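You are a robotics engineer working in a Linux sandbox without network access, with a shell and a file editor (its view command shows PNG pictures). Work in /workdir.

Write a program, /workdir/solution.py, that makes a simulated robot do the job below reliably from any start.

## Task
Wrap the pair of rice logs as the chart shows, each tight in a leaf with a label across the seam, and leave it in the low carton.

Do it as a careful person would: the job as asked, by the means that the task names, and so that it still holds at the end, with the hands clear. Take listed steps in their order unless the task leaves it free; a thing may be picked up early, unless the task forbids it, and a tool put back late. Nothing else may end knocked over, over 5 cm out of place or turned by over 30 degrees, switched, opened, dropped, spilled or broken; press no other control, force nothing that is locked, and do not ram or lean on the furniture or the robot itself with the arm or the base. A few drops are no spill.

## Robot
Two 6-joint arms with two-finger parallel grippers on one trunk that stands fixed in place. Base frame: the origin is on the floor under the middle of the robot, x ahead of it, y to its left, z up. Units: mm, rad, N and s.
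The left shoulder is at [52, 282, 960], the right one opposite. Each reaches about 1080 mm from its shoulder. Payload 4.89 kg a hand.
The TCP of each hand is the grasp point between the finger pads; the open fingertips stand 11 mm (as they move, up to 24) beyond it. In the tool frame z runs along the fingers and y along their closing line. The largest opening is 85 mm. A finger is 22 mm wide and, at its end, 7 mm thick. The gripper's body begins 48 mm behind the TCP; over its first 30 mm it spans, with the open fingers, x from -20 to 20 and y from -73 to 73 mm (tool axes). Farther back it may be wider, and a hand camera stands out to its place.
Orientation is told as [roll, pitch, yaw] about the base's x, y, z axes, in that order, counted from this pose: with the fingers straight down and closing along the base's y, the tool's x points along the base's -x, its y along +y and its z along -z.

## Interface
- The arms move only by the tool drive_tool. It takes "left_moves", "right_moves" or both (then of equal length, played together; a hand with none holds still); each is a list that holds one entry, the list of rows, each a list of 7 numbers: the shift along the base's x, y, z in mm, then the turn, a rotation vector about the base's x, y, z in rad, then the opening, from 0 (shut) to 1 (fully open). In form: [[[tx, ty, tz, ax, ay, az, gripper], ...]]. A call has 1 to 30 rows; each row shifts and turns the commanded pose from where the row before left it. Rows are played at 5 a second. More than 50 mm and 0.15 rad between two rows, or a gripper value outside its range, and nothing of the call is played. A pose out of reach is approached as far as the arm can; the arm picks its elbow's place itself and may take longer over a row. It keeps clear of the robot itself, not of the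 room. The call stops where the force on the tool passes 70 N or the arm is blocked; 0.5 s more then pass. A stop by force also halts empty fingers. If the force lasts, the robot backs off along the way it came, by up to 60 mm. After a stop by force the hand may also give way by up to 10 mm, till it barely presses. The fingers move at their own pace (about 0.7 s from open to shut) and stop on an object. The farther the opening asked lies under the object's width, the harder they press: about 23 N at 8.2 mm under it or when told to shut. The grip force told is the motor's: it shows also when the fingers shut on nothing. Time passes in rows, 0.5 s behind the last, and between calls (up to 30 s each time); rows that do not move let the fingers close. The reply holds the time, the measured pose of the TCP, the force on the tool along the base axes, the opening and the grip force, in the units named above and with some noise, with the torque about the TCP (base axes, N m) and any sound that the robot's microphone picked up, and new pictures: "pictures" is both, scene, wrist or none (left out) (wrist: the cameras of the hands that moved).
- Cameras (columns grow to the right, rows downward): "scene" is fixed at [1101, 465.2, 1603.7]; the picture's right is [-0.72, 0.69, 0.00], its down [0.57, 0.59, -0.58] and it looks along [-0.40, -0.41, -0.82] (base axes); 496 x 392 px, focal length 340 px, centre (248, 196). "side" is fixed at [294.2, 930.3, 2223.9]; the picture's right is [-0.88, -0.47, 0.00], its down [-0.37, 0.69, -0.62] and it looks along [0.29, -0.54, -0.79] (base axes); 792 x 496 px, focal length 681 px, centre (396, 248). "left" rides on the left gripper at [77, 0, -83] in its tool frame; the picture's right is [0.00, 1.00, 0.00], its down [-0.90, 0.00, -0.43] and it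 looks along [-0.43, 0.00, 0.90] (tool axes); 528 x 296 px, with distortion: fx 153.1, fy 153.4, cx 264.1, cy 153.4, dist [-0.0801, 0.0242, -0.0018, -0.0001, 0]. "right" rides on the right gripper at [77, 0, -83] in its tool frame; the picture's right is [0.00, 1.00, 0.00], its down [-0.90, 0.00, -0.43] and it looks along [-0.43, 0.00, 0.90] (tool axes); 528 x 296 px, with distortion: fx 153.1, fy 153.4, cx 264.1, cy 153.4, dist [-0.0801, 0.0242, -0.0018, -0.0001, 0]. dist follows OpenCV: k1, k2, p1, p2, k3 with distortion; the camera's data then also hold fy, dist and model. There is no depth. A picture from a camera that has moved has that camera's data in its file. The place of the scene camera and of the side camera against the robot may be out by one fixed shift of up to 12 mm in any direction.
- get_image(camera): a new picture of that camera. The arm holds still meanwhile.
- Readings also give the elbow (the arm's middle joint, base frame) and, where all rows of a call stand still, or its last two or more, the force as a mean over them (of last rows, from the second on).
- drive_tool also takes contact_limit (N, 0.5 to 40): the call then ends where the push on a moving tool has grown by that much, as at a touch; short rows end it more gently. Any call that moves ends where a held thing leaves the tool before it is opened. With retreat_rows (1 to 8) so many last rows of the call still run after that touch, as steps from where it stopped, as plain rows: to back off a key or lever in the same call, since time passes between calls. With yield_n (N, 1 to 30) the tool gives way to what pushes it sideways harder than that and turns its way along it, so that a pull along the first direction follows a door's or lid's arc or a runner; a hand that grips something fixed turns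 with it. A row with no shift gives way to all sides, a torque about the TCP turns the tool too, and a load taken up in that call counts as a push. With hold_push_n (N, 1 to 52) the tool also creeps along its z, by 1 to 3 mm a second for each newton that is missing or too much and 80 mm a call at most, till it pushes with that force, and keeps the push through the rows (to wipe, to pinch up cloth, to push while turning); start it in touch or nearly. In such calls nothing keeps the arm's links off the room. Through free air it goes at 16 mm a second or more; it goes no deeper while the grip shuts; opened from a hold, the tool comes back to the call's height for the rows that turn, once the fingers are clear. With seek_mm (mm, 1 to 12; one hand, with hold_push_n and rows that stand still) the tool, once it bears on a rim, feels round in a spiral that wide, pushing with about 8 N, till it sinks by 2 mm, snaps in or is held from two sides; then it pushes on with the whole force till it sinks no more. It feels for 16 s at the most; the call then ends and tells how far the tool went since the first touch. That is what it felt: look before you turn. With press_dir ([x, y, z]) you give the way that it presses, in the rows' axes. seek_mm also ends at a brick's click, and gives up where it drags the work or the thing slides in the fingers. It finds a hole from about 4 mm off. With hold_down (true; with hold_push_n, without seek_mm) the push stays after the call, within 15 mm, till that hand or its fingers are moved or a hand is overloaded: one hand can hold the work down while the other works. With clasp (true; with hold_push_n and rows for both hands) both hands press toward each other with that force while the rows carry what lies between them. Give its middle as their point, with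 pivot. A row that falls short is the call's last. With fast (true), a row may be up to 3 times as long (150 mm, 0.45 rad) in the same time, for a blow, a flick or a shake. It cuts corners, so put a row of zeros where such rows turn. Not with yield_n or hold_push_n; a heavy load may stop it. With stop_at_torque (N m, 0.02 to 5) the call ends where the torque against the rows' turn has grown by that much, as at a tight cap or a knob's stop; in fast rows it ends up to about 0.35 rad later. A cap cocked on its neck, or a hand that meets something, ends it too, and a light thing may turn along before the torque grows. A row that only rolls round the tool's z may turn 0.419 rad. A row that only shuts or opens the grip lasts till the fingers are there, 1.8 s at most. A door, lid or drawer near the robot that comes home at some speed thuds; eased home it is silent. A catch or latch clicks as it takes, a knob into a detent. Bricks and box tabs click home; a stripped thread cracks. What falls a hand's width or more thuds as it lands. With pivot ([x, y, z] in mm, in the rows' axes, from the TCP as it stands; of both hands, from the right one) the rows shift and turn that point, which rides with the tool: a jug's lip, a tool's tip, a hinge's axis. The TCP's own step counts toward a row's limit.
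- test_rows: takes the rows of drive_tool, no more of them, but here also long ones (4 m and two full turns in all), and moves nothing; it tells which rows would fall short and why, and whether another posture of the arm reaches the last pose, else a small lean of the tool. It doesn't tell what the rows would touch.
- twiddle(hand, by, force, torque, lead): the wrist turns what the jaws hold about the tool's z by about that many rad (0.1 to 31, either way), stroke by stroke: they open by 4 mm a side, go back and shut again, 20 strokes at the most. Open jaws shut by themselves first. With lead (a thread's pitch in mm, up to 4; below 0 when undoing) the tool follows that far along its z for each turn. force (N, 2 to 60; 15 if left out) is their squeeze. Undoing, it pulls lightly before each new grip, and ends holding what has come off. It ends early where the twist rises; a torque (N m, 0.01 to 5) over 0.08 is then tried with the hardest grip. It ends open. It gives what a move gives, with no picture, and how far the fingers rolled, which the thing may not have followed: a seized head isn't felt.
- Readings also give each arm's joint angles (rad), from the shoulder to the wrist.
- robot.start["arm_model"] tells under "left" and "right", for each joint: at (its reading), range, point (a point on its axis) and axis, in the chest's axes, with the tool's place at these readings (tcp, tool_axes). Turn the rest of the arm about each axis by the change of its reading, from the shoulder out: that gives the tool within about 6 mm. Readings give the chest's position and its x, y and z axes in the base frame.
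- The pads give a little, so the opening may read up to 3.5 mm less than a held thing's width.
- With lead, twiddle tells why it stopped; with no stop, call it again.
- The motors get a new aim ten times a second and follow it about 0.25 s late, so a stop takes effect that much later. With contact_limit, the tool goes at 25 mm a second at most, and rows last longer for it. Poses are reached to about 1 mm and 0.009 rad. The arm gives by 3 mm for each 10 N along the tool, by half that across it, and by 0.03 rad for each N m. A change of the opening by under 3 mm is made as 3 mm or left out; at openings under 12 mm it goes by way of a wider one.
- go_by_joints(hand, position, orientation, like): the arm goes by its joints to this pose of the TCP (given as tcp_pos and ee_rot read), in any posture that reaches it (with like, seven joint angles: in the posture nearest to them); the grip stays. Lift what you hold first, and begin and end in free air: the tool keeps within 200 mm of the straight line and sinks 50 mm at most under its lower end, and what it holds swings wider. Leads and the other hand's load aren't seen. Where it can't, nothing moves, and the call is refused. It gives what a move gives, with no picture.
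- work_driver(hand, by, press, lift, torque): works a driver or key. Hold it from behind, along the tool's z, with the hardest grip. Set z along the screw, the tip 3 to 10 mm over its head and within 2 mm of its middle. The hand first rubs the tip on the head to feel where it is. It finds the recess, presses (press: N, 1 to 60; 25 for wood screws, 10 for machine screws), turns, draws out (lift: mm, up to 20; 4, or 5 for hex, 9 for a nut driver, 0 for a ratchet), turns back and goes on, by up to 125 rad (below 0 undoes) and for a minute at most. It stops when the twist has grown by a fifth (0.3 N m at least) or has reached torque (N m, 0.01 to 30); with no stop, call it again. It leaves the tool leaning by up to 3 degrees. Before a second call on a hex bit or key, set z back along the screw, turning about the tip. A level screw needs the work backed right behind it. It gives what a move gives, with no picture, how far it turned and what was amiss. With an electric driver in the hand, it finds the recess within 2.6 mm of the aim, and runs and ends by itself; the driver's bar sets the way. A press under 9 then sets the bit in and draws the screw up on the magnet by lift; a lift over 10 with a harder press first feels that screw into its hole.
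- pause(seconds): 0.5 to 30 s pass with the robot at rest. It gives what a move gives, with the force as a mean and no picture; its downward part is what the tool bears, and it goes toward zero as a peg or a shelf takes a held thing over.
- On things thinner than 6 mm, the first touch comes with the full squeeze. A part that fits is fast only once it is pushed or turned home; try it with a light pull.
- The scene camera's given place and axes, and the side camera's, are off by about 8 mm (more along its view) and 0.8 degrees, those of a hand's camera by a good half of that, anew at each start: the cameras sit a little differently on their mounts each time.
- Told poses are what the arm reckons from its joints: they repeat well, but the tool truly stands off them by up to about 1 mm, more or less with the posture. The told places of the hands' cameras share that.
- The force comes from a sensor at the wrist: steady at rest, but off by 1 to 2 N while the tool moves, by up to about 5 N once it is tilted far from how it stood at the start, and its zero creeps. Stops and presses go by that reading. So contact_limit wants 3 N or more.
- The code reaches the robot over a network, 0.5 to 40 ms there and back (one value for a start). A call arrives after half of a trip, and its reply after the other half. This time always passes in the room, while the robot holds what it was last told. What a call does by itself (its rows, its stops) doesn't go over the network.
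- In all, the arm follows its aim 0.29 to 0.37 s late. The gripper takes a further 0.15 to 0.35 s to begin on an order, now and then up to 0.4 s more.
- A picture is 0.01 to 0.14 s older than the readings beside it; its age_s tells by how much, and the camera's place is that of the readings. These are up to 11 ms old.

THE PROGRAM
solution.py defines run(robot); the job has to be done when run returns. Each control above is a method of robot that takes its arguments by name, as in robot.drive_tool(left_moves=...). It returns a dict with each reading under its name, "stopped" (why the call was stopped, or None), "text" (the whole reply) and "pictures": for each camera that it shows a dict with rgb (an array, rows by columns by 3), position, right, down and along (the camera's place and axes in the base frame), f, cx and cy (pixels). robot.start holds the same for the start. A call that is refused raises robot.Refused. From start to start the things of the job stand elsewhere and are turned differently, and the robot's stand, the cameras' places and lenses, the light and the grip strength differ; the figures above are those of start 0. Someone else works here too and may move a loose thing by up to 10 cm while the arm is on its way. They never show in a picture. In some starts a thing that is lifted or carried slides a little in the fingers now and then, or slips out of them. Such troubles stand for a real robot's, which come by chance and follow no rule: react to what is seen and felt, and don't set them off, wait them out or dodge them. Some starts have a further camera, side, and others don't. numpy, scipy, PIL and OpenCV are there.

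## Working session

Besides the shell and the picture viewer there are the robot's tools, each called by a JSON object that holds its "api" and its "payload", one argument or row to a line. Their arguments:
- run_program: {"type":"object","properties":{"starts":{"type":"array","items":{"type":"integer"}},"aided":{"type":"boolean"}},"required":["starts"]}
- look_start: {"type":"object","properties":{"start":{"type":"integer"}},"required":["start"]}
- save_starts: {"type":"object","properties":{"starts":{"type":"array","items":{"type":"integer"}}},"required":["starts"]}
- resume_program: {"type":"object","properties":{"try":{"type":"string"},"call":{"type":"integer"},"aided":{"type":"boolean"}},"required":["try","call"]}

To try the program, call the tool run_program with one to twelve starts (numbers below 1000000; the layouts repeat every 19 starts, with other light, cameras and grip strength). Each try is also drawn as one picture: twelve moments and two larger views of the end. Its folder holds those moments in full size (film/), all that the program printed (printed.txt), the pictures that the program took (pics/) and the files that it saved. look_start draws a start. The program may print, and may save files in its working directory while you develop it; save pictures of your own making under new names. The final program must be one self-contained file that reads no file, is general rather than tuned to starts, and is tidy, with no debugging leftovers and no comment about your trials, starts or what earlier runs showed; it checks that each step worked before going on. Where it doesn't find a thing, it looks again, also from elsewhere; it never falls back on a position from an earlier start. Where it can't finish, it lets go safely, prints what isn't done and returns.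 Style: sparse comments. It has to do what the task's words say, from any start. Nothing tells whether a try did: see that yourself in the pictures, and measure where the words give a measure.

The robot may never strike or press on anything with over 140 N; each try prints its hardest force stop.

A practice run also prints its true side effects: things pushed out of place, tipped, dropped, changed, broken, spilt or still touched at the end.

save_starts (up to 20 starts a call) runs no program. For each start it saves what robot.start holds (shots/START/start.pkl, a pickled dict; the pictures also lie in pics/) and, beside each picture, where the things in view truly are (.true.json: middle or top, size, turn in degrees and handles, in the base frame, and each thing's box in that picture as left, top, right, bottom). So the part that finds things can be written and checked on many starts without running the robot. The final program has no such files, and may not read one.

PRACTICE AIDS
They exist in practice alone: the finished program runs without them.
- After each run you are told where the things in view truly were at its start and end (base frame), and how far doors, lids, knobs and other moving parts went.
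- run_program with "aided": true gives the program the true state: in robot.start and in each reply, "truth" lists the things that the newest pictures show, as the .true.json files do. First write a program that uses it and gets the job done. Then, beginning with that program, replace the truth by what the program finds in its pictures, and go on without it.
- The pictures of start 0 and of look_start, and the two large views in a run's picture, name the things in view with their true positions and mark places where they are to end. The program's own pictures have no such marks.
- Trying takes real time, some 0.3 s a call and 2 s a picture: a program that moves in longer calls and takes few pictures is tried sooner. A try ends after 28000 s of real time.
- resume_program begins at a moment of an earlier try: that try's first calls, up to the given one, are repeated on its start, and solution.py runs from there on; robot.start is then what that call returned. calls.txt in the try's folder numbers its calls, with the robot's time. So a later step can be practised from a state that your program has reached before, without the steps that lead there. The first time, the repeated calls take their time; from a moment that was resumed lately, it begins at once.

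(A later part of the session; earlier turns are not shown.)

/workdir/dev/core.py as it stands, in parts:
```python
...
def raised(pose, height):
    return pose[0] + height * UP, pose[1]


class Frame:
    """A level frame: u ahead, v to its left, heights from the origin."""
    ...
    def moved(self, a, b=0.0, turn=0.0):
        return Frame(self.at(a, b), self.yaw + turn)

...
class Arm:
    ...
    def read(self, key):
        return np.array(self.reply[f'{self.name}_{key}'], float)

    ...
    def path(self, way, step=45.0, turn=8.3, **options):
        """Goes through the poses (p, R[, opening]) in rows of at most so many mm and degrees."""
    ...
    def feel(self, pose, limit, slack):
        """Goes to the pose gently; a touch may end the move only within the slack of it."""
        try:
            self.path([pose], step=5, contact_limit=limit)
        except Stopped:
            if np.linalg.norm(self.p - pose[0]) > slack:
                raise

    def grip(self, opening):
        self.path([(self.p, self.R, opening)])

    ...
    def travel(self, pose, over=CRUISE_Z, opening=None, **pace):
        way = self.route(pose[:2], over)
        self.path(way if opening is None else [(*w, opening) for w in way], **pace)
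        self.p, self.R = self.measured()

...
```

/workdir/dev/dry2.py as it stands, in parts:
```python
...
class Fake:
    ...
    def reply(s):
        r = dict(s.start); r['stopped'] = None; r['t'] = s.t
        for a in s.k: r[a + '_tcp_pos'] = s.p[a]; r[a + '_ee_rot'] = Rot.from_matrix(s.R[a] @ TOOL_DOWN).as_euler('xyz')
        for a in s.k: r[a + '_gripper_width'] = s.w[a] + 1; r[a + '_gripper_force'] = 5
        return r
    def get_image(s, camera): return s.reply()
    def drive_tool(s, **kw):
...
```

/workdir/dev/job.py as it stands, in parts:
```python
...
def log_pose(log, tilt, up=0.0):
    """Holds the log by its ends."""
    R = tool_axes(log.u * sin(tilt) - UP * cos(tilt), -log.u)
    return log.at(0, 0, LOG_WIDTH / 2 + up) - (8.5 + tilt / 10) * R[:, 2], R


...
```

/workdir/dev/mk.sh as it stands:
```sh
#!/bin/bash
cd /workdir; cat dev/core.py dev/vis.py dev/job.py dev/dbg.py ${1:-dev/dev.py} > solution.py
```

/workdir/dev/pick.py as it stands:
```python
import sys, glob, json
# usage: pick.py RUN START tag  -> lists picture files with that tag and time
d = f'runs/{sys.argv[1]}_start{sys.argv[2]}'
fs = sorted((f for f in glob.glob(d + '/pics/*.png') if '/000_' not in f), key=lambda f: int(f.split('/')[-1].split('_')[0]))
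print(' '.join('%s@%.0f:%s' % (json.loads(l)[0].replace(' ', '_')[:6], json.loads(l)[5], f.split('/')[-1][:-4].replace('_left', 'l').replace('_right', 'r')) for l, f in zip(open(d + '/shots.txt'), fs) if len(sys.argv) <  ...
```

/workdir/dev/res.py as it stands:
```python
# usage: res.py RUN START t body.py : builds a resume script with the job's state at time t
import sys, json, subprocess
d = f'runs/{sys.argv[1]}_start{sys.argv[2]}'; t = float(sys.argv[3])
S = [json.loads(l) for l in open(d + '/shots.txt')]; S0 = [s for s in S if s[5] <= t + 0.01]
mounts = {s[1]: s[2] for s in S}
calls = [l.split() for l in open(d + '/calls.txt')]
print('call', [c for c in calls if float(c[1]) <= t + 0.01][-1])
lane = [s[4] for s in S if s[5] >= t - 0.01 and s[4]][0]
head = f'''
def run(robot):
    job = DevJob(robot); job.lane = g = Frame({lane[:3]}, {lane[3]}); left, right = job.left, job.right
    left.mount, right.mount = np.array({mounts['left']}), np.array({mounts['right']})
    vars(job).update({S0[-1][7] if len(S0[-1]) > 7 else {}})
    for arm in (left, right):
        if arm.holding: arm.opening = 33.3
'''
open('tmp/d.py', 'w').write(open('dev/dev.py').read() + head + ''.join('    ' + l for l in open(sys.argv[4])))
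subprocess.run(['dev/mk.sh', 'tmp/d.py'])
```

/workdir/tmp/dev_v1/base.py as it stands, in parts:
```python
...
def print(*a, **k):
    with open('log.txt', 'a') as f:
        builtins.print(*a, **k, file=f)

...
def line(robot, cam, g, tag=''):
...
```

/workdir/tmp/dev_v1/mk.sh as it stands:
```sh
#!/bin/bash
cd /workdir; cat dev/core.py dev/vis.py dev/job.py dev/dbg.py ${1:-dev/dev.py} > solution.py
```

```bash
cd /workdir; head -22 runs/034_start314/log.txt | cut -c1-200; python3 - <<'E'
import json
for l in open('/workdir/runs/034_start314/trace.txt'):
    r=json.loads(l)
    if 'lay_log' in r[1] or 'let_go' in r[1] and r[2]<300 or r[8]>20 and r[0]=='left': print(r[1][:2], *r[2:9], r[9] and r[9][:70])
E
python3 dev/pick.py 034 314 50 140
```

```text
cal 1.00
board [-0.1 -0.   0. ] -0.1 fit 0.85
cal 0.99
log t57 Fz3 w51.2 g23
Trying again: stopped in row 1 (left hand): the held thing left the tool; the commanded pose is now the measured one
trouble
Trying again: the left hand missed its grip
trouble
Trying again: the left hand missed its grip
trouble
log t107 Fz1 w50.8 g5
bed fit 1.00
bed [27.4 -0.6] 1.0
spare [(10, 'left'), (-134, 'right')]
lane [-36.  68.] -94 left
hung t131 Fz0 w42.0 g0 | in(38/40 h24 b2) out(55/55 h0 b0) top 38 log(-1 1 h17) box 33
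fold t136 Fz0 w34.9 g12 | in(26/26 h1 b1) out(55/55 h0 b0) top 37 log(-0 0 h17) box 33
hung t144 Fz-0 w34.9 g13 | in(101/104 h84 b1) out(67/69 h19 b4) top 122 log(83 3 h104) box 33
hung t150 Fz-1 w35.6 g18 | in(-7/-2 h2 b-2) out(21/24 h0 b5) top 53 log(1 -0 h31) box 46
drawn t155 Fz3 w35.1 g18 | in(-21/-18 h1 b-2) out(21/24 h0 b5) top 42 log(-20 0 h18) box 44
roll [-19.8   2.4] yaw 1.1 tail 43 turn 180 fit 1.00 0.94 | in(-21/-19 h1 b-2) out(21/24 h0 b5) top 37 log(-15 1 h18) box 47
take t166 Fz3 w35.1 g16
['travel', 'find'] 51.3 [774.6, 452.0, 839.0] [0.2, 0.5, 0.0] [-0.2, -0.2, -0.2] [-0.1, -0.5, 0.2] 85.3 0.1 None
['travel', 'lay_log'] 52.9 [774.9, 452.2, 807.0] [0.1, 0.1, 0.2] [-0.2, -0.3, -0.1] [0.3, -0.2, 0.5] 72.4 0.0 None
['feel', 'lay_log'] 55.2 [774.9, 452.2, 769.0] [0.1, -0.1, -0.2] [-0.1, 0.3, -0.0] [0.1, 0.1, 0.4] 72.4 0.0 None
['grip', 'clamp'] 56.8 [774.9, 452.2, 769.0] [0.1, 0.1, 0.9] [-0.1, 0.3, 0.4] [-0.3, -0.4, 3.2] 51.2 23.1 None
['lay_log', 'make_bed'] 57.5 [774.9, 452.2, 781.0] [-0.2, -0.2, -0.3] [0.4, 0.1, 0.4] [0.0, -0.2, 0.3] 55.6 1.4 stopped in row 1 (left hand): the held thing left the tool; the comman
['grip', 'let_go'] 58.4 [600.7, -434.8, 979.3] [-0.2, 0.0, 0.2] [-0.1, 0.0, 0.1] [0.6, -1.0, -0.1] 85.3 0.1 None
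['grip', 'let_go'] 59.7 [774.7, 452.0, 780.7] [0.0, 0.1, 0.0] [-0.0, 0.1, -0.0] [0.1, -0.2, 0.1] 66.4 0.1 None
['let_go', 'make_roll'] 61.0 [774.7, 451.8, 810.7] [-0.0, 0.3, -0.6] [0.0, 0.0, 0.0] [-0.3, -0.5, -0.4] 66.4 0.0 None
['let_go', 'make_roll'] 62.1 [774.7, 451.8, 860.7] [-0.3, 0.3, -0.5] [0.0, 0.0, 0.0] [-0.3, -0.7, -0.1] 65.9 0.0 None
['travel', 'find'] 66.8 [773.6, 454.6, 839.0] [-0.5, 0.4, -0.3] [0.2, 0.2, -0.0] [0.4, -0.4, 0.3] 85.3 0.1 None
['travel', 'lay_log'] 68.5 [774.2, 453.5, 807.0] [0.2, -0.3, 0.1] [-0.0, -0.4, 0.2] [-0.6, 0.0, 0.4] 72.0 0.1 None
['feel', 'lay_log'] 70.8 [774.2, 453.5, 769.0] [0.3, -0.4, -0.5] [0.1, 0.2, -0.2] [-0.4, -0.1, 0.6] 72.0 0.0 None
['grip', 'clamp'] 72.0 [774.2, 453.5, 769.0] [0.3, -0.4, -0.3] [0.1, 0.1, -0.2] [-0.3, -0.4, 0.4] 54.5 0.6 None
['grip', 'clamp'] 74.0 [774.2, 453.5, 769.0] [0.3, -0.4, -0.8] [0.1, 0.1, -0.2] [-0.1, -0.1, 0.4] 53.6 0.0 stopped in row 1 (left hand): the held thing left the tool; the comman
['grip', 'let_go'] 75.5 [600.7, -434.8, 979.3] [-0.3, -0.1, 0.3] [-0.1, 0.0, 0.1] [0.7, -0.9, -0.5] 85.3 0.0 None
['grip', 'let_go'] 76.8 [774.5, 453.1, 768.2] [-0.1, 0.0, 0.2] [0.1, 0.0, -0.0] [-0.1, -0.4, 0.7] 64.4 0.2 None
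['let_go', 'make_roll'] 78.1 [774.6, 453.1, 798.2] [-0.3, 0.0, 0.0] [0.1, 0.0, -0.0] [0.2, -0.2, 0.1] 64.4 0.0 None
['let_go', 'make_roll'] 79.2 [774.6, 453.1, 848.2] [-0.2, 0.0, 0.1] [0.1, 0.0, -0.0] [-0.1, -0.3, -0.4] 64.4 0.1 None
['travel', 'find'] 84.0 [773.3, 454.7, 839.0] [0.2, 0.4, -0.6] [-0.3, 0.2, 0.2] [-0.3, -0.2, 0.1] 85.3 0.0 None
['travel', 'lay_log'] 85.6 [774.0, 451.9, 807.0] [-0.7, 0.1, 0.1] [0.2, -0.1, 0.1] [0.1, 0.5, -0.1] 72.4 0.1 None
['feel', 'lay_log'] 87.9 [774.0, 451.9, 769.0] [0.5, 0.0, -0.5] [-0.2, 0.1, 0.1] [0.6, -0.1, 0.4] 72.0 0.0 None
['grip', 'clamp'] 89.2 [774.0, 451.9, 769.0] [0.5, 0.0, -0.6] [-0.2, 0.1, 0.1] [0.2, -0.2, 0.4] 54.0 0.0 None
['grip', 'clamp'] 90.7 [774.0, 451.9, 769.0] [0.5, 0.0, -0.4] [-0.2, 0.1, 0.1] [-0.2, -0.1, 1.0] 51.7 1.4 None
['grip', 'let_go'] 91.6 [600.7, -434.8, 979.3] [-0.2, -0.2, 0.2] [-0.1, 0.0, 0.1] [0.0, -0.8, 0.7] 85.3 0.2 None
['grip', 'let_go'] 92.9 [774.0, 451.9, 769.0] [0.5, -0.1, -0.5] [-0.2, 0.1, 0.1] [0.0, -0.3, 0.3] 61.6 0.0 None
['let_go', 'make_roll'] 94.0 [774.0, 451.9, 799.0] [0.6, -0.1, -0.3] [-0.2, 0.1, 0.1] [-0.2, 0.3, -0.4] 61.6 0.0 None
['let_go', 'make_roll'] 95.1 [774.0, 451.9, 849.0] [0.6, 0.0, -0.1] [-0.2, 0.1, 0.1] [0.3, -0.4, 0.5] 61.6 0.0 None
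['travel', 'find'] 99.8 [773.6, 453.4, 839.0] [-0.2, 0.2, -0.7] [0.0, 0.0, -0.0] [0.1, -0.2, -0.6] 85.3 0.1 None
['travel', 'lay_log'] 101.5 [774.4, 450.9, 807.0] [-0.4, -0.2, 0.3] [0.0, -0.1, 0.1] [0.5, 0.3, 0.4] 72.4 0.0 None
['feel', 'lay_log'] 103.7 [774.4, 450.9, 769.0] [0.8, 0.0, 0.2] [0.0, 0.0, 0.1] [0.4, -0.2, 0.1] 72.4 0.0 None
['grip', 'clamp'] 105.0 [774.4, 450.9, 769.0] [0.7, 0.0, 0.2] [0.0, -0.0, 0.1] [0.0, -0.3, -0.1] 54.5 0.1 None
['grip', 'clamp'] 106.6 [774.4, 450.9, 769.0] [0.7, 0.0, 0.6] [0.0, -0.1, 0.1] [0.2, -0.5, 1.0] 50.8 4.7 None
['lay_log', 'make_bed'] 107.5 [774.4, 450.9, 781.0] [0.6, 0.1, 0.2] [0.0, -0.0, 0.1] [-0.5, 0.3, -0.6] 50.4 3.9 None
['travel', 'lay_log'] 109.7 [864.5, 239.6, 810.7] [0.9, -0.2, 0.4] [-0.0, 0.1, -0.2] [0.3, -0.1, 0.0] 50.4 4.1 None
['lay_log', 'make_bed'] 110.8 [864.5, 239.6, 798.7] [-0.0, 0.1, 0.1] [-0.0, 0.1, -0.0] [-0.1, -0.4, 0.2] 50.4 4.0 None
['feel', 'lay_log'] 112.0 [864.5, 239.6, 790.7] [-0.1, -0.0, 4.0] [-0.1, -0.0, -0.2] [0.0, -0.3, 1.4] 50.8 4.9 stopped in row 2 (left hand): the force on the tool changed by as much
['grip', 'lay_log'] 113.5 [864.4, 239.6, 794.7] [-0.1, 0.1, -0.4] [0.0, 0.0, 0.0] [0.3, 0.0, 0.3] 70.4 0.1 None
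['lay_log', 'make_bed'] 115.4 [864.5, 239.6, 850.7] [-0.1, 0.1, -0.8] [-0.1, -0.0, 0.4] [0.7, 0.1, -0.4] 85.3 0.0 None
['travel', 'fold'] 121.4 [707.9, 219.9, 822.1] [-0.9, -0.4, 1.1] [-0.3, -0.1, 0.2] [-0.9, 0.0, 0.1] 0.0 30.6 None
['fold', 'roll_up'] 125.9 [800.9, 231.7, 821.6] [-0.3, 0.4, -0.7] [0.1, 0.1, 0.0] [-1.2, -0.4, 0.0] 0.0 30.6 None
['grip', 'clamp'] 298.8 [827.2, 217.1, 799.3] [-0.4, -0.2, 0.2] [0.0, 0.2, -0.0] [0.2, -1.1, 0.8] 36.8 25.7 None
['turn', 'stroke'] 300.9 [824.7, 205.2, 800.2] [0.0, 0.1, 0.9] [0.1, -0.0, -0.0] [-0.5, 0.5, -0.2] 36.4 20.6 None
['travel', 'find'] 328.2 [843.5, 463.7, 839.0] [-0.1, -0.0, 0.3] [-0.1, -0.3, 0.0] [0.5, -0.7, 0.4] 84.8 0.0 None
['travel', 'lay_log'] 329.9 [843.8, 462.7, 807.0] [-0.0, -0.1, -0.9] [0.2, 0.2, -0.1] [0.8, -0.3, 0.2] 72.0 0.0 None
['feel', 'lay_log'] 332.1 [843.8, 462.7, 769.0] [0.2, -0.1, 0.9] [0.2, 0.2, -0.1] [0.3, -0.4, 0.2] 72.0 0.1 None
['grip', 'clamp'] 334.7 [843.8, 462.7, 769.0] [-0.2, -0.1, 0.1] [-0.1, -0.0, -0.1] [0.5, -0.5, 0.3] 56.8 1.2 stopped in row 1 (left hand): the held thing left the tool; the comman
['grip', 'clamp'] 336.5 [843.6, 462.6, 769.1] [0.4, 0.1, 0.6] [0.0, 0.0, 0.0] [0.2, -0.5, 3.4] 53.2 11.6 None
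['lay_log', 'make_bed'] 337.4 [843.6, 462.6, 781.1] [0.1, 0.1, -0.2] [0.0, 0.0, 0.0] [-0.3, -0.8, -1.0] 53.2 11.5 None
['travel', 'lay_log'] 340.1 [880.2, 121.7, 810.7] [0.5, -0.8, 0.5] [-0.1, -0.2, 0.2] [0.5, -0.5, -0.8] 53.2 10.4 None
['lay_log', 'make_bed'] 341.2 [880.2, 121.7, 798.7] [-0.1, 0.3, -0.5] [0.1, 0.3, -0.3] [0.3, -0.6, -0.4] 53.2 10.9 None
['feel', 'lay_log'] 342.6 [880.2, 121.7, 790.7] [0.1, 0.3, 0.4] [0.1, 0.3, -0.3] [0.1, -0.6, -0.5] 53.2 11.0 stopped in row 2 (left hand): the force on the tool changed by as much
['grip', 'lay_log'] 343.9 [880.3, 122.0, 791.1] [0.0, 0.0, 0.0] [0.0, 0.0, 0.0] [0.1, -0.8, -0.1] 70.4 0.0 None
['lay_log', 'make_bed'] 345.8 [880.2, 121.7, 850.7] [0.0, 0.2, -0.1] [-0.0, 0.1, 0.1] [0.2, 0.0, -0.6] 85.3 0.0 None
['travel', 'fold'] 353.4 [723.5, 101.1, 822.1] [0.4, 0.3, -0.2] [-0.3, -0.0, 0.0] [-1.2, -0.7, -0.5] 0.0 31.3 None
['fold', 'roll_up'] 357.9 [817.7, 113.1, 821.6] [0.4, -0.2, -0.5] [0.3, 0.1, 0.2] [-1.2, -0.7, -0.3] 0.0 31.1 None
['tuck', 'roll_up'] 384.2 [840.9, 186.3, 805.9] [0.3, 0.5, -0.3] [0.2, -0.3, 0.1] [0.0, 2.3, -1.5] 36.0 21.0 None
['grip', 'clamp'] 435.4 [852.4, 258.2, 799.3] [-0.1, 0.4, 0.5] [-0.3, -0.2, 0.0] [1.5, -3.9, 3.3] 36.8 24.7 None
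['put_label', 'make_roll'] 438.1 [843.6, 206.1, 848.2] [0.3, 0.5, -0.4] [0.1, 0.1, -0.2] [0.9, -1.6, -0.2] 36.4 23.2 None
['put_label', 'make_roll'] 441.6 [847.3, 224.7, 798.5] [0.7, -0.2, 0.8] [-0.1, 0.1, -0.3] [-0.7, -3.7, 3.6] 36.4 23.0 None
['turn', 'put_label'] 442.9 [845.2, 214.3, 800.5] [0.4, 0.3, 1.2] [-0.2, -0.3, -0.2] [-0.4, -2.6, 4.2] 36.4 24.0 None
log@51:037l log@64:050l log@67:052l log@82:064l log@84:067l log@97:079l log@100:081l leaf_w@116:096l dbg@131:104l dbg@136:108l
```

```bash
cd /workdir; echo 'def run(robot):
    pass' > solution.py; grep -n " 6[0-4]\.[0-9] s" runs/034_start314/calls.txt; python3 - <<'E'
import json,glob
for d in sorted(glob.glob('/workdir/runs/03[24]_*')):
    out=[]; other=[]
    for l in open(d+'/trace.txt'):
        r=json.loads(l)
        if r[1][:3]==['grip','clamp','lay_log']: out.append('%.1f/%.0f%s'%(r[7],r[8],'!' if r[9] else ''))
        elif r[1][0]=='lay_log' and r[8]>1 : out.append('(%.1f/%.0f)'%(r[7],r[8]))
        elif r[7]>25 and r[7]<42: other.append(r[8])
    print(d[-12:], 'max wrapped %.0f'%max(other), *out)
E
```

```text
37:37 61.0 s drive_tool
38:38 62.1 s drive_tool
39:39 64.3 s drive_tool
40:40 64.3 s get_image
032_start304 max wrapped 15 56.5/5 (56.5/6) (56.5/5) 56.5/6 (56.5/5) (56.5/5)
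032_start305 max wrapped 16 56.0/5 (55.6/4) (55.6/4) 56.0/4 (56.0/5) (56.0/5)
032_start306 max wrapped 16 55.5/5 (55.5/5) (55.5/6) 56.1/5 (56.1/5) (56.1/6)
032_start307 max wrapped 17 56.0/5 (56.0/4) (55.7/6) 56.0/6 (56.0/5) (56.0/5)
032_start308 max wrapped 21 54.5/0! 54.5/2 54.8/1 54.8/1 54.8/2 (54.8/1) 56.0/5 (56.0/5) (56.0/5)
032_start309 max wrapped 9 56.7/4 (56.4/4) (56.4/4) 56.4/4 (56.4/4) (56.4/4)
032_start310 max wrapped 12 56.4/4 (56.4/4) (56.1/5) 56.4/5 (56.1/5) (56.1/5)
032_start311 max wrapped 18 56.4/6 (55.9/7) (55.9/6) 56.4/6 (55.9/5) (55.9/6)
032_start312 max wrapped 12 56.3/4 (56.3/4) (56.3/5) 56.3/4 (56.3/4) (56.3/5)
032_start313 max wrapped 18 56.0/6 (56.0/6) (56.0/5) 56.0/6 (56.0/6) (56.0/6)
034_start211 max wrapped 21 56.2/5 (55.4/5) (55.4/5) 55.4/6 (55.4/5) (55.4/6)
034_start314 max wrapped 26 51.2/23 (55.6/1) 54.5/1 53.6/0! 54.0/0 51.7/1 54.5/0 50.8/5 (50.4/4) (50.4/4) 56.8/1! 53.2/12 (53.2/12) (53.2/11)
034_start315 max wrapped 18 56.0/5 (56.0/5) (56.0/5) 55.7/5 (55.7/5) (55.7/5)
034_start317 max wrapped 18 55.8/7 (55.8/7) (55.8/7) 56.4/6 (56.4/6) (56.4/6)
034_start318 max wrapped 18 52.4/22 (54.7/3) (54.7/3) 55.7/7 (55.7/7) (55.7/6)
034_start319 max wrapped 12 56.4/4 (56.4/5) (56.4/4) 56.4/6 (56.4/5) (56.4/4)
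034_start320 max wrapped 13 56.4/5 (56.1/4) (56.1/4) 56.4/4 (56.1/4) (56.4/4)
034_start321 max wrapped 14 56.0/4 (56.0/5) (56.0/4) 56.0/5 (56.0/5) (56.0/5)
034_start322 max wrapped 17 55.9/5 (55.9/6) (55.9/5) 55.9/5 (55.9/6) (55.9/6)
```

```bash
cd /workdir; cat > tmp/body.py <<'E'
def rd(): return '%.1f/%.1f%s' % (left.width, left.read('gripper_force'), '!' if left.reply['stopped'] else '')
def g(o):
    with contextlib.suppress(Stopped): left.grip(o)
for frm, cmd in ((72, 57), (72, 56), (72, 56), (72, 55.5), (72, 55.5), (61, 55.5), (72, 55), (72, 55), (61, 55), (61, 54.5), (61, 54), (61, 54), (72, 54.5), (72, 54)):
    g(frm); g(cmd); out = [rd()]
    for _ in range(2):
        left.reply = robot.pause(seconds=0.5); out.append(rd())
    print(frm, cmd, *out)
E
python3 - <<'E'
import re
s=open('/workdir/dev/res.py').read()
s=s.replace("lane = [s[4] for s in S if s[5] >= t - 0.01 and s[4]][0]","lane = ([s[4] for s in S if s[5] >= t - 0.01 and s[4]] or [[800, 200, 765, -90]])[0]")
open('/workdir/dev/res.py','w').write(s)
E
python3 dev/res.py 034 314 55.2 tmp/body.py
```

```text
call ['32', '55.2', 's', 'drive_tool']
```

{"api": "resume_program", "payload": {
  "try": "034_start314",
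  "call": 32,
  "aided": true
}}

```text
start 314: the program ran to its end; ended at 122 s after 56 calls; force stops 0; side effects: wr rice broken; wr rice is still touched; picture: runs/036_start314/film.png
truly, at the start (base frame, mm): low carton top [764.0, -139.0, 744.0], turned -90.0 degrees; long banana leaf middle [836.0, 236.0, 765.0], its own corners [[913.0, 282.0, 765.0], [749.0, 261.0, 765.0], [758.0, 191.0, 765.0], [922.0, 212.0, 765.0]], 100% lying open; long banana leaf middle [851.0, 117.0, 765.0], its own corners [[928.0, 162.0, 765.0], [765.0, 142.0, 765.0], [774.0, 72.0, 765.0], [937.0, 93.0, 765.0]], 100% lying open; sticky rice log middle [773.0, 450.0, 760.0], turned 9.0 degrees; sticky rice log middle [843.0, 460.0, 760.0], turned 9.0 degrees; sticky label middle [919.0, -151.0, 834.0], its own corners [[902.0, -167.0, 858.0], [929.0, -173.0, 858.0], [936.0, -136.0, 809.0], [909.0, -131.0, 809.0]], 69% lying open; sticky label middle [972.0, -162.0, 834.0], its own corners [[955.0, -178.0, 858.0], [982.0, -183.0, 858.0], [989.0, -146.0, 809.0], [962.0, -141.0, 809.0]], 71% lying open; low carton middle [764.0, -139.0, 760.0], turned -90.0 degrees; small blue tray middle [808.0, 455.0, 745.0], turned -81.0 degrees; wrapping board middle [871.0, 180.0, 752.0], turned -83.0 degrees
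truly, at the end (base frame, mm): low carton top [764.0, -139.0, 744.0], turned -90.0 degrees; long banana leaf middle [836.0, 236.0, 765.0], its own corners [[913.0, 282.0, 765.0], [749.0, 261.0, 765.0], [758.0, 191.0, 765.0], [922.0, 212.0, 765.0]], 100% lying open; long banana leaf middle [851.0, 117.0, 765.0], its own corners [[928.0, 162.0, 765.0], [765.0, 142.0, 765.0], [774.0, 72.0, 765.0], [937.0, 93.0, 765.0]], 100% lying open; sticky rice log middle [773.0, 452.0, 760.0], turned 11.0 degrees; sticky rice log middle [843.0, 461.0, 760.0], turned 9.0 degrees; sticky label middle [919.0, -151.0, 834.0], its own corners [[902.0, -167.0, 858.0], [929.0, -173.0, 858.0], [936.0, -136.0, 809.0], [909.0, -131.0, 809.0]], 69% lying open; sticky label middle [972.0, -162.0, 834.0], its own corners [[955.0, -178.0, 858.0], [982.0, -183.0, 858.0], [989.0, -146.0, 809.0], [962.0, -141.0, 809.0]], 71% lying open; small blue tray middle [808.0, 455.0, 745.0], turned -81.0 degrees; wrapping board middle [871.0, 180.0, 752.0], turned -83.0 degrees; wrapping chart middle [1142.0, 319.0, 873.0], turned -81.0 degrees; low carton middle [764.0, -139.0, 760.0], turned -90.0 degrees
```

```bash
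cd /workdir; cat runs/036_start314/log.txt
```

```text
72 57 57.5/0.8 57.5/0.6 57.5/1.7
72 56 56.4/0.1! 56.4/0.1 56.4/0.4
72 56 56.4/0.1 56.4/0.1 56.4/0.0
72 55.5 56.0/0.5 56.0/0.6 56.0/0.5
72 55.5 56.0/0.9 56.0/0.3 56.0/0.4
61 55.5 56.0/0.5 56.0/0.0 56.0/0.2
72 55 55.6/1.0 55.6/1.5 55.6/1.1
72 55 55.6/0.4 55.6/0.4 55.6/1.3
61 55 55.6/0.6 55.6/0.4 55.6/0.4
61 54.5 54.0/4.8 54.0/4.9 54.0/4.9
61 54 54.7/2.4 54.7/3.2 54.7/2.8
61 54 57.3/1.2! 54.5/1.1 54.5/0.6
72 54.5 54.5/1.0 54.5/0.2 54.5/0.8
72 54 54.5/0.1 54.5/0.4 54.5/0.1
```

```bash
cd /workdir; python3 - <<'E'
import json,glob
import numpy as np, matplotlib
E
python3 - <<'E'
import json,glob,cv2,numpy as np
ds=sorted(glob.glob('/workdir/runs/03[24]_*'))
W,H=300,220
im=np.full((H*4,W*5,3),255,np.uint8)
for i,d in enumerate(ds):
    ox,oy=(i%5)*W,(i//5)*H
    cv2.putText(im,d[-3:],(ox+30,oy+15),0,0.5,(0,0,0),1)
    P=lambda g,f:(int(ox+60+g*40),int(oy+H-15-f*7))
    for g in range(0,6): cv2.line(im,P(g,0),P(g,27),(220,220,220),1)
    for f in range(0,30,5): cv2.line(im,P(-1,f),P(5,f),(220,220,220),1)
    for l in open(d+'/trace.txt'):
        r=json.loads(l)
        if r[8]<0.8 and not r[9]: continue
        if 25<r[7]<42: cv2.circle(im,P(r[7]-33.3,r[8]),4 if r[9] and 'held' in r[9] else 2,(0,0,255) if r[0]=='left' else (0,160,0),1)
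        if 48<r[7]<60: cv2.circle(im,P(r[7]-54,r[8]),3,(255,0,0),-1)
cv2.imwrite('/workdir/tmp/m.png',im)
E
python3 - <<'E'
import json,glob
for d in sorted(glob.glob('/workdir/runs/0[23]*')):
    try: L=[json.loads(l) for l in open(d+'/trace.txt')]
    except Exception: continue
    out=[]
    for a,r in zip(L,L[1:]):
        if r[1][0]=='grip' and 'lay_log' in r[1] and r[7]<62: out.append('%.1f/%.0f%s(%.1fs)'%(r[7],r[8],'!' if r[9] else '',r[2]-a[2]))
    if out: print(d[-12:],*out[:4])
E
```

```text
022_start210 54.5/0(1.3s)
022_start211 56.2/5(1.2s)
022_start224 56.1/6(1.4s) 56.1/6(1.3s)
022_start228 55.9/7(2.2s)
023_start210 56.5/5(1.4s) 56.5/5(2.0s)
023_start211 56.2/5(1.2s)
023_start224 56.1/6(1.2s)
023_start228 56.4/6(2.2s) 55.9/6(1.3s) 55.9/7(1.3s) 55.9/6(1.3s)
026_start211 56.2/5(1.2s)
026_start216 56.4/8(2.2s) 56.0/5(1.2s)
026_start224 56.1/6(1.2s)
026_start228 56.4/5(2.2s)
027_start210 56.5/5(1.3s) 56.0/5(2.0s)
027_start211 54.4/0(1.3s)
027_start224 56.1/6(1.5s)
027_start228 55.9/7(2.2s) 55.9/7(2.3s)
032_start304 56.5/5(1.3s) 56.5/6(1.3s)
032_start305 56.0/5(1.3s) 56.0/4(1.5s)
032_start306 55.5/5(2.3s) 56.1/5(2.2s)
032_start307 56.0/5(1.2s) 56.0/6(1.2s)
032_start308 54.5/0!(2.3s) 54.5/2(1.3s) 54.8/1(1.4s) 54.8/1(1.2s)
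032_start309 56.7/4(1.3s) 56.4/4(1.2s)
032_start310 56.4/4(1.5s) 56.4/5(1.3s)
032_start311 56.4/6(2.2s) 56.4/6(2.2s)
032_start312 56.3/4(1.2s) 56.3/4(1.3s)
032_start313 56.0/6(1.4s) 56.0/6(1.3s)
034_start211 56.2/5(1.3s) 55.4/6(1.3s)
034_start314 51.2/23(1.6s) 54.5/1(1.2s) 53.6/0!(2.0s) 54.0/0(1.3s)
034_start315 56.0/5(1.2s) 55.7/5(1.5s)
034_start317 55.8/7(1.3s) 56.4/6(1.3s)
034_start318 52.4/22(1.5s) 55.7/7(1.3s)
034_start319 56.4/4(1.5s) 56.4/6(1.3s)
034_start320 56.4/5(1.2s) 56.4/4(1.3s)
034_start321 56.0/4(1.4s) 56.0/5(1.2s)
034_start322 55.9/5(1.2s) 55.9/5(1.2s)Traceback (most recent call last):
  File "<stdin>", line 2, in <module>
ModuleNotFoundError: No module named 'matplotlib'
```

View /workdir/tmp/m.png

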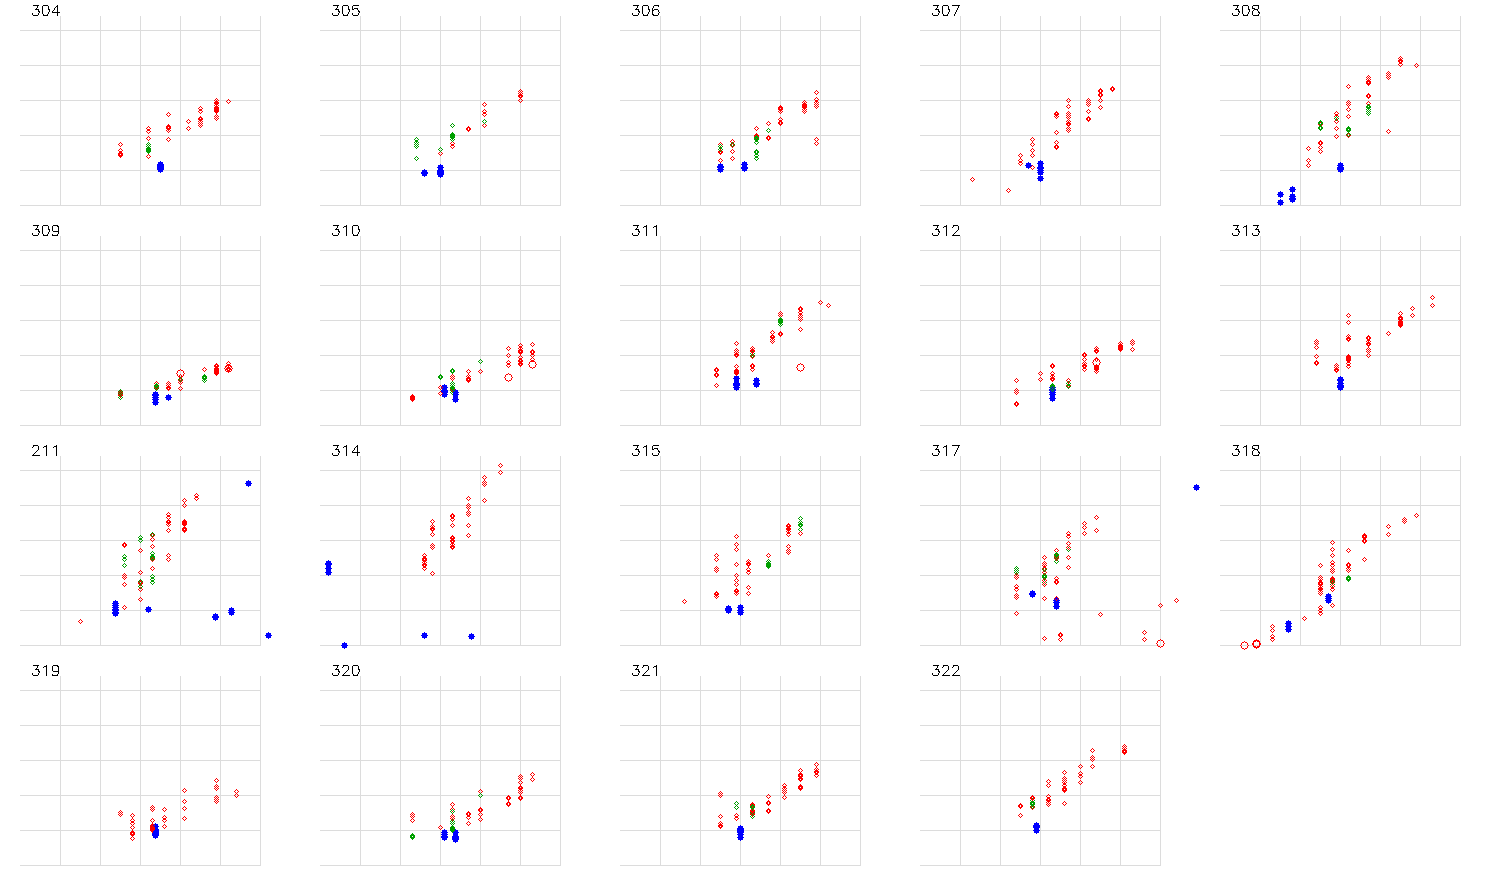

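```bash
cd /workdir; cat > tmp/body.py <<'E'
import time
def rd(r=None):
    r = r or left.reply
    return '%.1f/%.0f%s' % (r['left_gripper_width'], r['left_gripper_force'], '!' if r['stopped'] else '')
def g(o):
    with contextlib.suppress(Stopped): left.grip(o)
r = robot.get_image(camera='left'); print(list(r), r['text'][:300])
r = robot.test_rows(left_moves=[[[0, 0, 1, 0, 0, 0, 0.8]]]); print(list(r), r['text'][:300])
def moving(cmd, n=6, dz=0.05):
    out = []
    for i in range(n):
        left.reply = r = robot.drive_tool(left_moves=[[[0, 0, dz * (-1) ** i, 0, 0, 0, cmd / 85]]]); out.append('%.1f:' % r['t'] + rd(r))
    left.opening = cmd
    print(cmd, *out)
g(85)
moving(54)
g(72)
p0, R0 = left.pose
left.path([raised(left.pose, 40)])
log = Frame((843.4, 460.3, 744), 9)
pose = log_pose(log, 0)
left.travel(raised(pose, 40), over=None)
left.feel(pose, 6, 3)
for cmd in (64, 60.5, 57.3, 54):
    moving(cmd, 2)
moving(54, 3)
g(72)
left.path([raised(left.pose, 40)])
pose = log_pose(log.moved(0, 0, 90), 0, 4)
left.travel(raised(pose, 40), over=None, opening=48)
left.feel(pose, 6, 3)
for cmd in (32, 31, 30):
    g(44); g(cmd); print('side', cmd, rd()); moving(cmd, 2)
g(48)
left.path([raised(left.pose, 40)])
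E
python3 dev/res.py 034 314 55.2 tmp/body.py
```

```text
call ['32', '55.2', 's', 'drive_tool']
```

{"api": "resume_program", "payload": {
  "try": "034_start314",
  "call": 32
}}

```text
start 314: the program ran to its end; ended at 104 s after 42 calls; force stops 0; side effects: wr rice broken; picture: runs/037_start314/film.png
truly, at the start (base frame, mm): low carton top [764.0, -139.0, 744.0], turned -90.0 degrees; long banana leaf middle [836.0, 236.0, 765.0], its own corners [[913.0, 282.0, 765.0], [749.0, 261.0, 765.0], [758.0, 191.0, 765.0], [922.0, 212.0, 765.0]], 100% lying open; long banana leaf middle [851.0, 117.0, 765.0], its own corners [[928.0, 162.0, 765.0], [765.0, 142.0, 765.0], [774.0, 72.0, 765.0], [937.0, 93.0, 765.0]], 100% lying open; sticky rice log middle [773.0, 450.0, 760.0], turned 9.0 degrees; sticky rice log middle [843.0, 460.0, 760.0], turned 9.0 degrees; sticky label middle [919.0, -151.0, 834.0], its own corners [[902.0, -167.0, 858.0], [929.0, -173.0, 858.0], [936.0, -136.0, 809.0], [909.0, -131.0, 809.0]], 69% lying open; sticky label middle [972.0, -162.0, 834.0], its own corners [[955.0, -178.0, 858.0], [982.0, -183.0, 858.0], [989.0, -146.0, 809.0], [962.0, -141.0, 809.0]], 71% lying open; low carton middle [764.0, -139.0, 760.0], turned -90.0 degrees; small blue tray middle [808.0, 455.0, 745.0], turned -81.0 degrees; wrapping board middle [871.0, 180.0, 752.0], turned -83.0 degrees
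truly, at the end (base frame, mm): low carton top [764.0, -139.0, 744.0], turned -90.0 degrees; long banana leaf middle [836.0, 236.0, 765.0], its own corners [[913.0, 282.0, 765.0], [749.0, 261.0, 765.0], [758.0, 191.0, 765.0], [922.0, 212.0, 765.0]], 100% lying open; long banana leaf middle [851.0, 117.0, 765.0], its own corners [[928.0, 162.0, 765.0], [765.0, 142.0, 765.0], [774.0, 72.0, 765.0], [937.0, 93.0, 765.0]], 100% lying open; sticky rice log middle [773.0, 452.0, 760.0], turned 10.0 degrees; sticky rice log middle [843.0, 461.0, 760.0], turned 9.0 degrees; sticky label middle [919.0, -151.0, 834.0], its own corners [[902.0, -167.0, 858.0], [929.0, -173.0, 858.0], [936.0, -136.0, 809.0], [909.0, -131.0, 809.0]], 69% lying open; sticky label middle [972.0, -162.0, 834.0], its own corners [[955.0, -178.0, 858.0], [982.0, -183.0, 858.0], [989.0, -146.0, 809.0], [962.0, -141.0, 809.0]], 71% lying open; small blue tray middle [808.0, 455.0, 745.0], turned -81.0 degrees; wrapping board middle [871.0, 180.0, 752.0], turned -83.0 degrees; wrapping chart middle [1142.0, 319.0, 873.0], turned -81.0 degrees; low carton middle [764.0, -139.0, 760.0], turned -90.0 degrees
```

```bash
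cd /workdir; cat runs/037_start314/log.txt
```

```text
['stopped', 'text', 'taken', 'pictures'] taken
['stopped', 'text', 'every row is in reach', 'pictures'] every row is in reach
54 58.2:55.6/7 59.1:55.6/7 60.0:55.6/7 60.9:55.6/7 61.8:55.6/8 62.6:55.6/7
64 69.5:64.0/0 70.4:64.0/0
60.5 71.9:61.2/0 72.8:61.2/0
57.3 74.3:57.5/1 75.2:57.5/1
54 77.0:55.2/0! 77.9:55.2/0
54 78.8:55.2/0 79.7:55.2/0 80.6:55.2/0
side 32 32.8/1
32 92.0:32.8/1 92.9:32.8/1
side 31 28.0/23
31 96.3:32.3/0! 97.2:32.3/0
side 30 30.4/0
30 100.7:30.4/0 101.5:30.4/0
```

```bash
cd /workdir; cat > tmp/body.py <<'E'
def rd(r=None):
    r = r or left.reply
    return '%.1f/%.0f%s' % (r['left_gripper_width'], r['left_gripper_force'], '!' if r['stopped'] else '')
def g(o):
    with contextlib.suppress(Stopped): left.grip(o)
def rows(cmds, dz=0.05):
    left.reply = r = robot.drive_tool(left_moves=[[[0, 0, dz * (-1) ** i, 0, 0, 0, c / 85] for i, c in enumerate(cmds)]])
    left.opening = cmds[-1]
    return rd(r)
def trial(name, frm, cmds):
    g(frm); a = rows(cmds); b = rows([cmds[-1]] * 3)
    print(name, frm, cmds[-1], a, b)
    return '!' in a + b or left.read('gripper_force') < 1.5
for frm in (72, 85, 78, 66, 72, 81, 69, 75):
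    if trial('deep', frm, [52.6]): break
g(72)
left.path([raised(left.pose, 40)])
log = Frame((843.4, 460.3, 744), 9)
pose = log_pose(log, 0)
left.travel(raised(pose, 40), over=None)
left.feel(pose, 6, 3)
for frm in (64, 65, 66, 64, 65, 66):
    if trial('ramp', frm, list(np.linspace(frm, 54, 14)[1:])): break
g(72)
left.path([raised(left.pose, 40)])
E
python3 dev/res.py 034 314 55.2 tmp/body.py
```

```text
call ['32', '55.2', 's', 'drive_tool']
```

{"api": "resume_program", "payload": {
  "try": "034_start314",
  "call": 32
}}

```text
start 314: the program ran to its end; ended at 115 s after 36 calls; force stops 0; side effects: wr rice broken; picture: runs/038_start314/film.png
truly, at the start (base frame, mm): low carton top [764.0, -139.0, 744.0], turned -90.0 degrees; long banana leaf middle [836.0, 236.0, 765.0], its own corners [[913.0, 282.0, 765.0], [749.0, 261.0, 765.0], [758.0, 191.0, 765.0], [922.0, 212.0, 765.0]], 100% lying open; long banana leaf middle [851.0, 117.0, 765.0], its own corners [[928.0, 162.0, 765.0], [765.0, 142.0, 765.0], [774.0, 72.0, 765.0], [937.0, 93.0, 765.0]], 100% lying open; sticky rice log middle [773.0, 450.0, 760.0], turned 9.0 degrees; sticky rice log middle [843.0, 460.0, 760.0], turned 9.0 degrees; sticky label middle [919.0, -151.0, 834.0], its own corners [[902.0, -167.0, 858.0], [929.0, -173.0, 858.0], [936.0, -136.0, 809.0], [909.0, -131.0, 809.0]], 69% lying open; sticky label middle [972.0, -162.0, 834.0], its own corners [[955.0, -178.0, 858.0], [982.0, -183.0, 858.0], [989.0, -146.0, 809.0], [962.0, -141.0, 809.0]], 71% lying open; low carton middle [764.0, -139.0, 760.0], turned -90.0 degrees; small blue tray middle [808.0, 455.0, 745.0], turned -81.0 degrees; wrapping board middle [871.0, 180.0, 752.0], turned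 -83.0 degrees
truly, at the end (base frame, mm): low carton top [764.0, -139.0, 744.0], turned -90.0 degrees; long banana leaf middle [836.0, 236.0, 765.0], its own corners [[913.0, 282.0, 765.0], [749.0, 261.0, 765.0], [758.0, 191.0, 765.0], [922.0, 212.0, 765.0]], 100% lying open; long banana leaf middle [851.0, 117.0, 765.0], its own corners [[928.0, 162.0, 765.0], [765.0, 142.0, 765.0], [774.0, 72.0, 765.0], [937.0, 93.0, 765.0]], 100% lying open; sticky rice log middle [773.0, 452.0, 760.0], turned 11.0 degrees; sticky rice log middle [843.0, 460.0, 760.0], turned 9.0 degrees; sticky label middle [919.0, -151.0, 834.0], its own corners [[902.0, -167.0, 858.0], [929.0, -173.0, 858.0], [936.0, -136.0, 809.0], [909.0, -131.0, 809.0]], 69% lying open; sticky label middle [972.0, -162.0, 834.0], its own corners [[955.0, -178.0, 858.0], [982.0, -183.0, 858.0], [989.0, -146.0, 809.0], [962.0, -141.0, 809.0]], 71% lying open; small blue tray middle [808.0, 455.0, 745.0], turned -81.0 degrees; wrapping board middle [871.0, 180.0, 752.0], turned -83.0 degrees; wrapping chart middle [1142.0, 319.0, 873.0], turned -81.0 degrees; low carton middle [764.0, -139.0, 760.0], turned -90.0 degrees
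```

```bash
cd /workdir; cat runs/038_start314/log.txt
```

```text
deep 72 52.6 54.7/12 54.7/11
deep 85 52.6 54.7/10 54.7/11
deep 78 52.6 54.7/11 54.7/11
deep 66 52.6 54.7/10 54.7/10
deep 72 52.6 54.7/12 54.7/11
deep 81 52.6 54.7/10 54.7/10
deep 69 52.6 55.2/10 55.2/10
deep 75 52.6 55.2/9 55.2/10
ramp 64 54.0 55.2/8 55.2/8
ramp 65 54.0 54.5/0! 54.5/0
```

```bash
cd /workdir; ls runs/034_start318; cat > tmp/body.py <<'E'
def rd(r=None):
    r = r or left.reply
    return '%.1f/%.0f%s' % (r['left_gripper_width'], r['left_gripper_force'], '!' if r['stopped'] else '')
def g(o):
    with contextlib.suppress(Stopped): left.grip(o)
def trial(frm, cmd):
    g(frm); g(cmd); a = rd(); left.reply = robot.pause(seconds=2); b = rd()
    print(frm, cmd, a, b)
    return '!' in a + b or left.read('gripper_force') < 1.5
for frm in (72, 72, 72, 72, 72, 72, 72, 72):
    if trial(frm, 52.6): break
g(72); g(57); print(rd())
g(72)
left.path([raised(left.pose, 40)])
log = Frame((843.4, 460.3, 744), 9)
pose = log_pose(log, 0)
left.travel(raised(pose, 40), over=None)
left.feel(pose, 6, 3)
for frm in (72, 72, 72, 72, 72, 72, 72, 72):
    if trial(frm, 53): break
g(72); g(57); print(rd())
g(72)
left.path([raised(left.pose, 40)])
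E
python3 dev/res.py 034 314 55.2 tmp/body.py
```

```text
calls.txt
film
film.png
log.txt
pics
printed.txt
shots.txt
solution.py
trace.txt
call ['32', '55.2', 's', 'drive_tool']
```

{"api": "resume_program", "payload": {
  "try": "034_start314",
  "call": 32
}}

```text
start 314: the program ran to its end; ended at 164 s after 58 calls; force stops 0; side effects: none; picture: runs/039_start314/film.png
truly, at the start (base frame, mm): low carton top [764.0, -139.0, 744.0], turned -90.0 degrees; long banana leaf middle [836.0, 236.0, 765.0], its own corners [[913.0, 282.0, 765.0], [749.0, 261.0, 765.0], [758.0, 191.0, 765.0], [922.0, 212.0, 765.0]], 100% lying open; long banana leaf middle [851.0, 117.0, 765.0], its own corners [[928.0, 162.0, 765.0], [765.0, 142.0, 765.0], [774.0, 72.0, 765.0], [937.0, 93.0, 765.0]], 100% lying open; sticky rice log middle [773.0, 450.0, 760.0], turned 9.0 degrees; sticky rice log middle [843.0, 460.0, 760.0], turned 9.0 degrees; sticky label middle [919.0, -151.0, 834.0], its own corners [[902.0, -167.0, 858.0], [929.0, -173.0, 858.0], [936.0, -136.0, 809.0], [909.0, -131.0, 809.0]], 69% lying open; sticky label middle [972.0, -162.0, 834.0], its own corners [[955.0, -178.0, 858.0], [982.0, -183.0, 858.0], [989.0, -146.0, 809.0], [962.0, -141.0, 809.0]], 71% lying open; low carton middle [764.0, -139.0, 760.0], turned -90.0 degrees; small blue tray middle [808.0, 455.0, 745.0], turned -81.0 degrees; wrapping board middle [871.0, 180.0, 752.0], turned -83.0 degrees
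truly, at the end (base frame, mm): low carton top [764.0, -139.0, 744.0], turned -90.0 degrees; long banana leaf middle [836.0, 236.0, 765.0], its own corners [[913.0, 282.0, 765.0], [749.0, 261.0, 765.0], [758.0, 191.0, 765.0], [922.0, 212.0, 765.0]], 100% lying open; long banana leaf middle [851.0, 117.0, 765.0], its own corners [[928.0, 162.0, 765.0], [765.0, 142.0, 765.0], [774.0, 72.0, 765.0], [937.0, 93.0, 765.0]], 100% lying open; sticky rice log middle [773.0, 452.0, 760.0], turned 10.0 degrees; sticky rice log middle [843.0, 461.0, 760.0], turned 9.0 degrees; sticky label middle [919.0, -151.0, 834.0], its own corners [[902.0, -167.0, 858.0], [929.0, -173.0, 858.0], [936.0, -136.0, 809.0], [909.0, -131.0, 809.0]], 69% lying open; sticky label middle [972.0, -162.0, 834.0], its own corners [[955.0, -178.0, 858.0], [982.0, -183.0, 858.0], [989.0, -146.0, 809.0], [962.0, -141.0, 809.0]], 71% lying open; small blue tray middle [808.0, 455.0, 745.0], turned -81.0 degrees; wrapping board middle [871.0, 180.0, 752.0], turned -83.0 degrees; wrapping chart middle [1142.0, 319.0, 873.0], turned -81.0 degrees; low carton middle [764.0, -139.0, 760.0], turned -90.0 degrees
```

```bash
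cd /workdir; cat runs/039_start314/log.txt
```

```text
72 52.6 54.7/12 54.7/11
72 52.6 54.7/10 54.7/11
72 52.6 54.7/12 54.7/12
72 52.6 54.7/11 54.7/11
72 52.6 55.2/9 55.2/10
72 52.6 55.2/9 55.2/9
72 52.6 54.7/10 54.7/10
72 52.6 55.2/10 55.2/10
58.0/0
72 53 55.6/8 55.2/10
72 53 55.2/9 55.2/9
72 53 55.2/9 55.2/9
72 53 55.2/9 55.2/9
72 53 55.2/9 55.2/9
72 53 55.2/9 55.2/10
72 53 55.2/10 55.2/9
72 53 55.2/9 55.2/9
58.0/1
```

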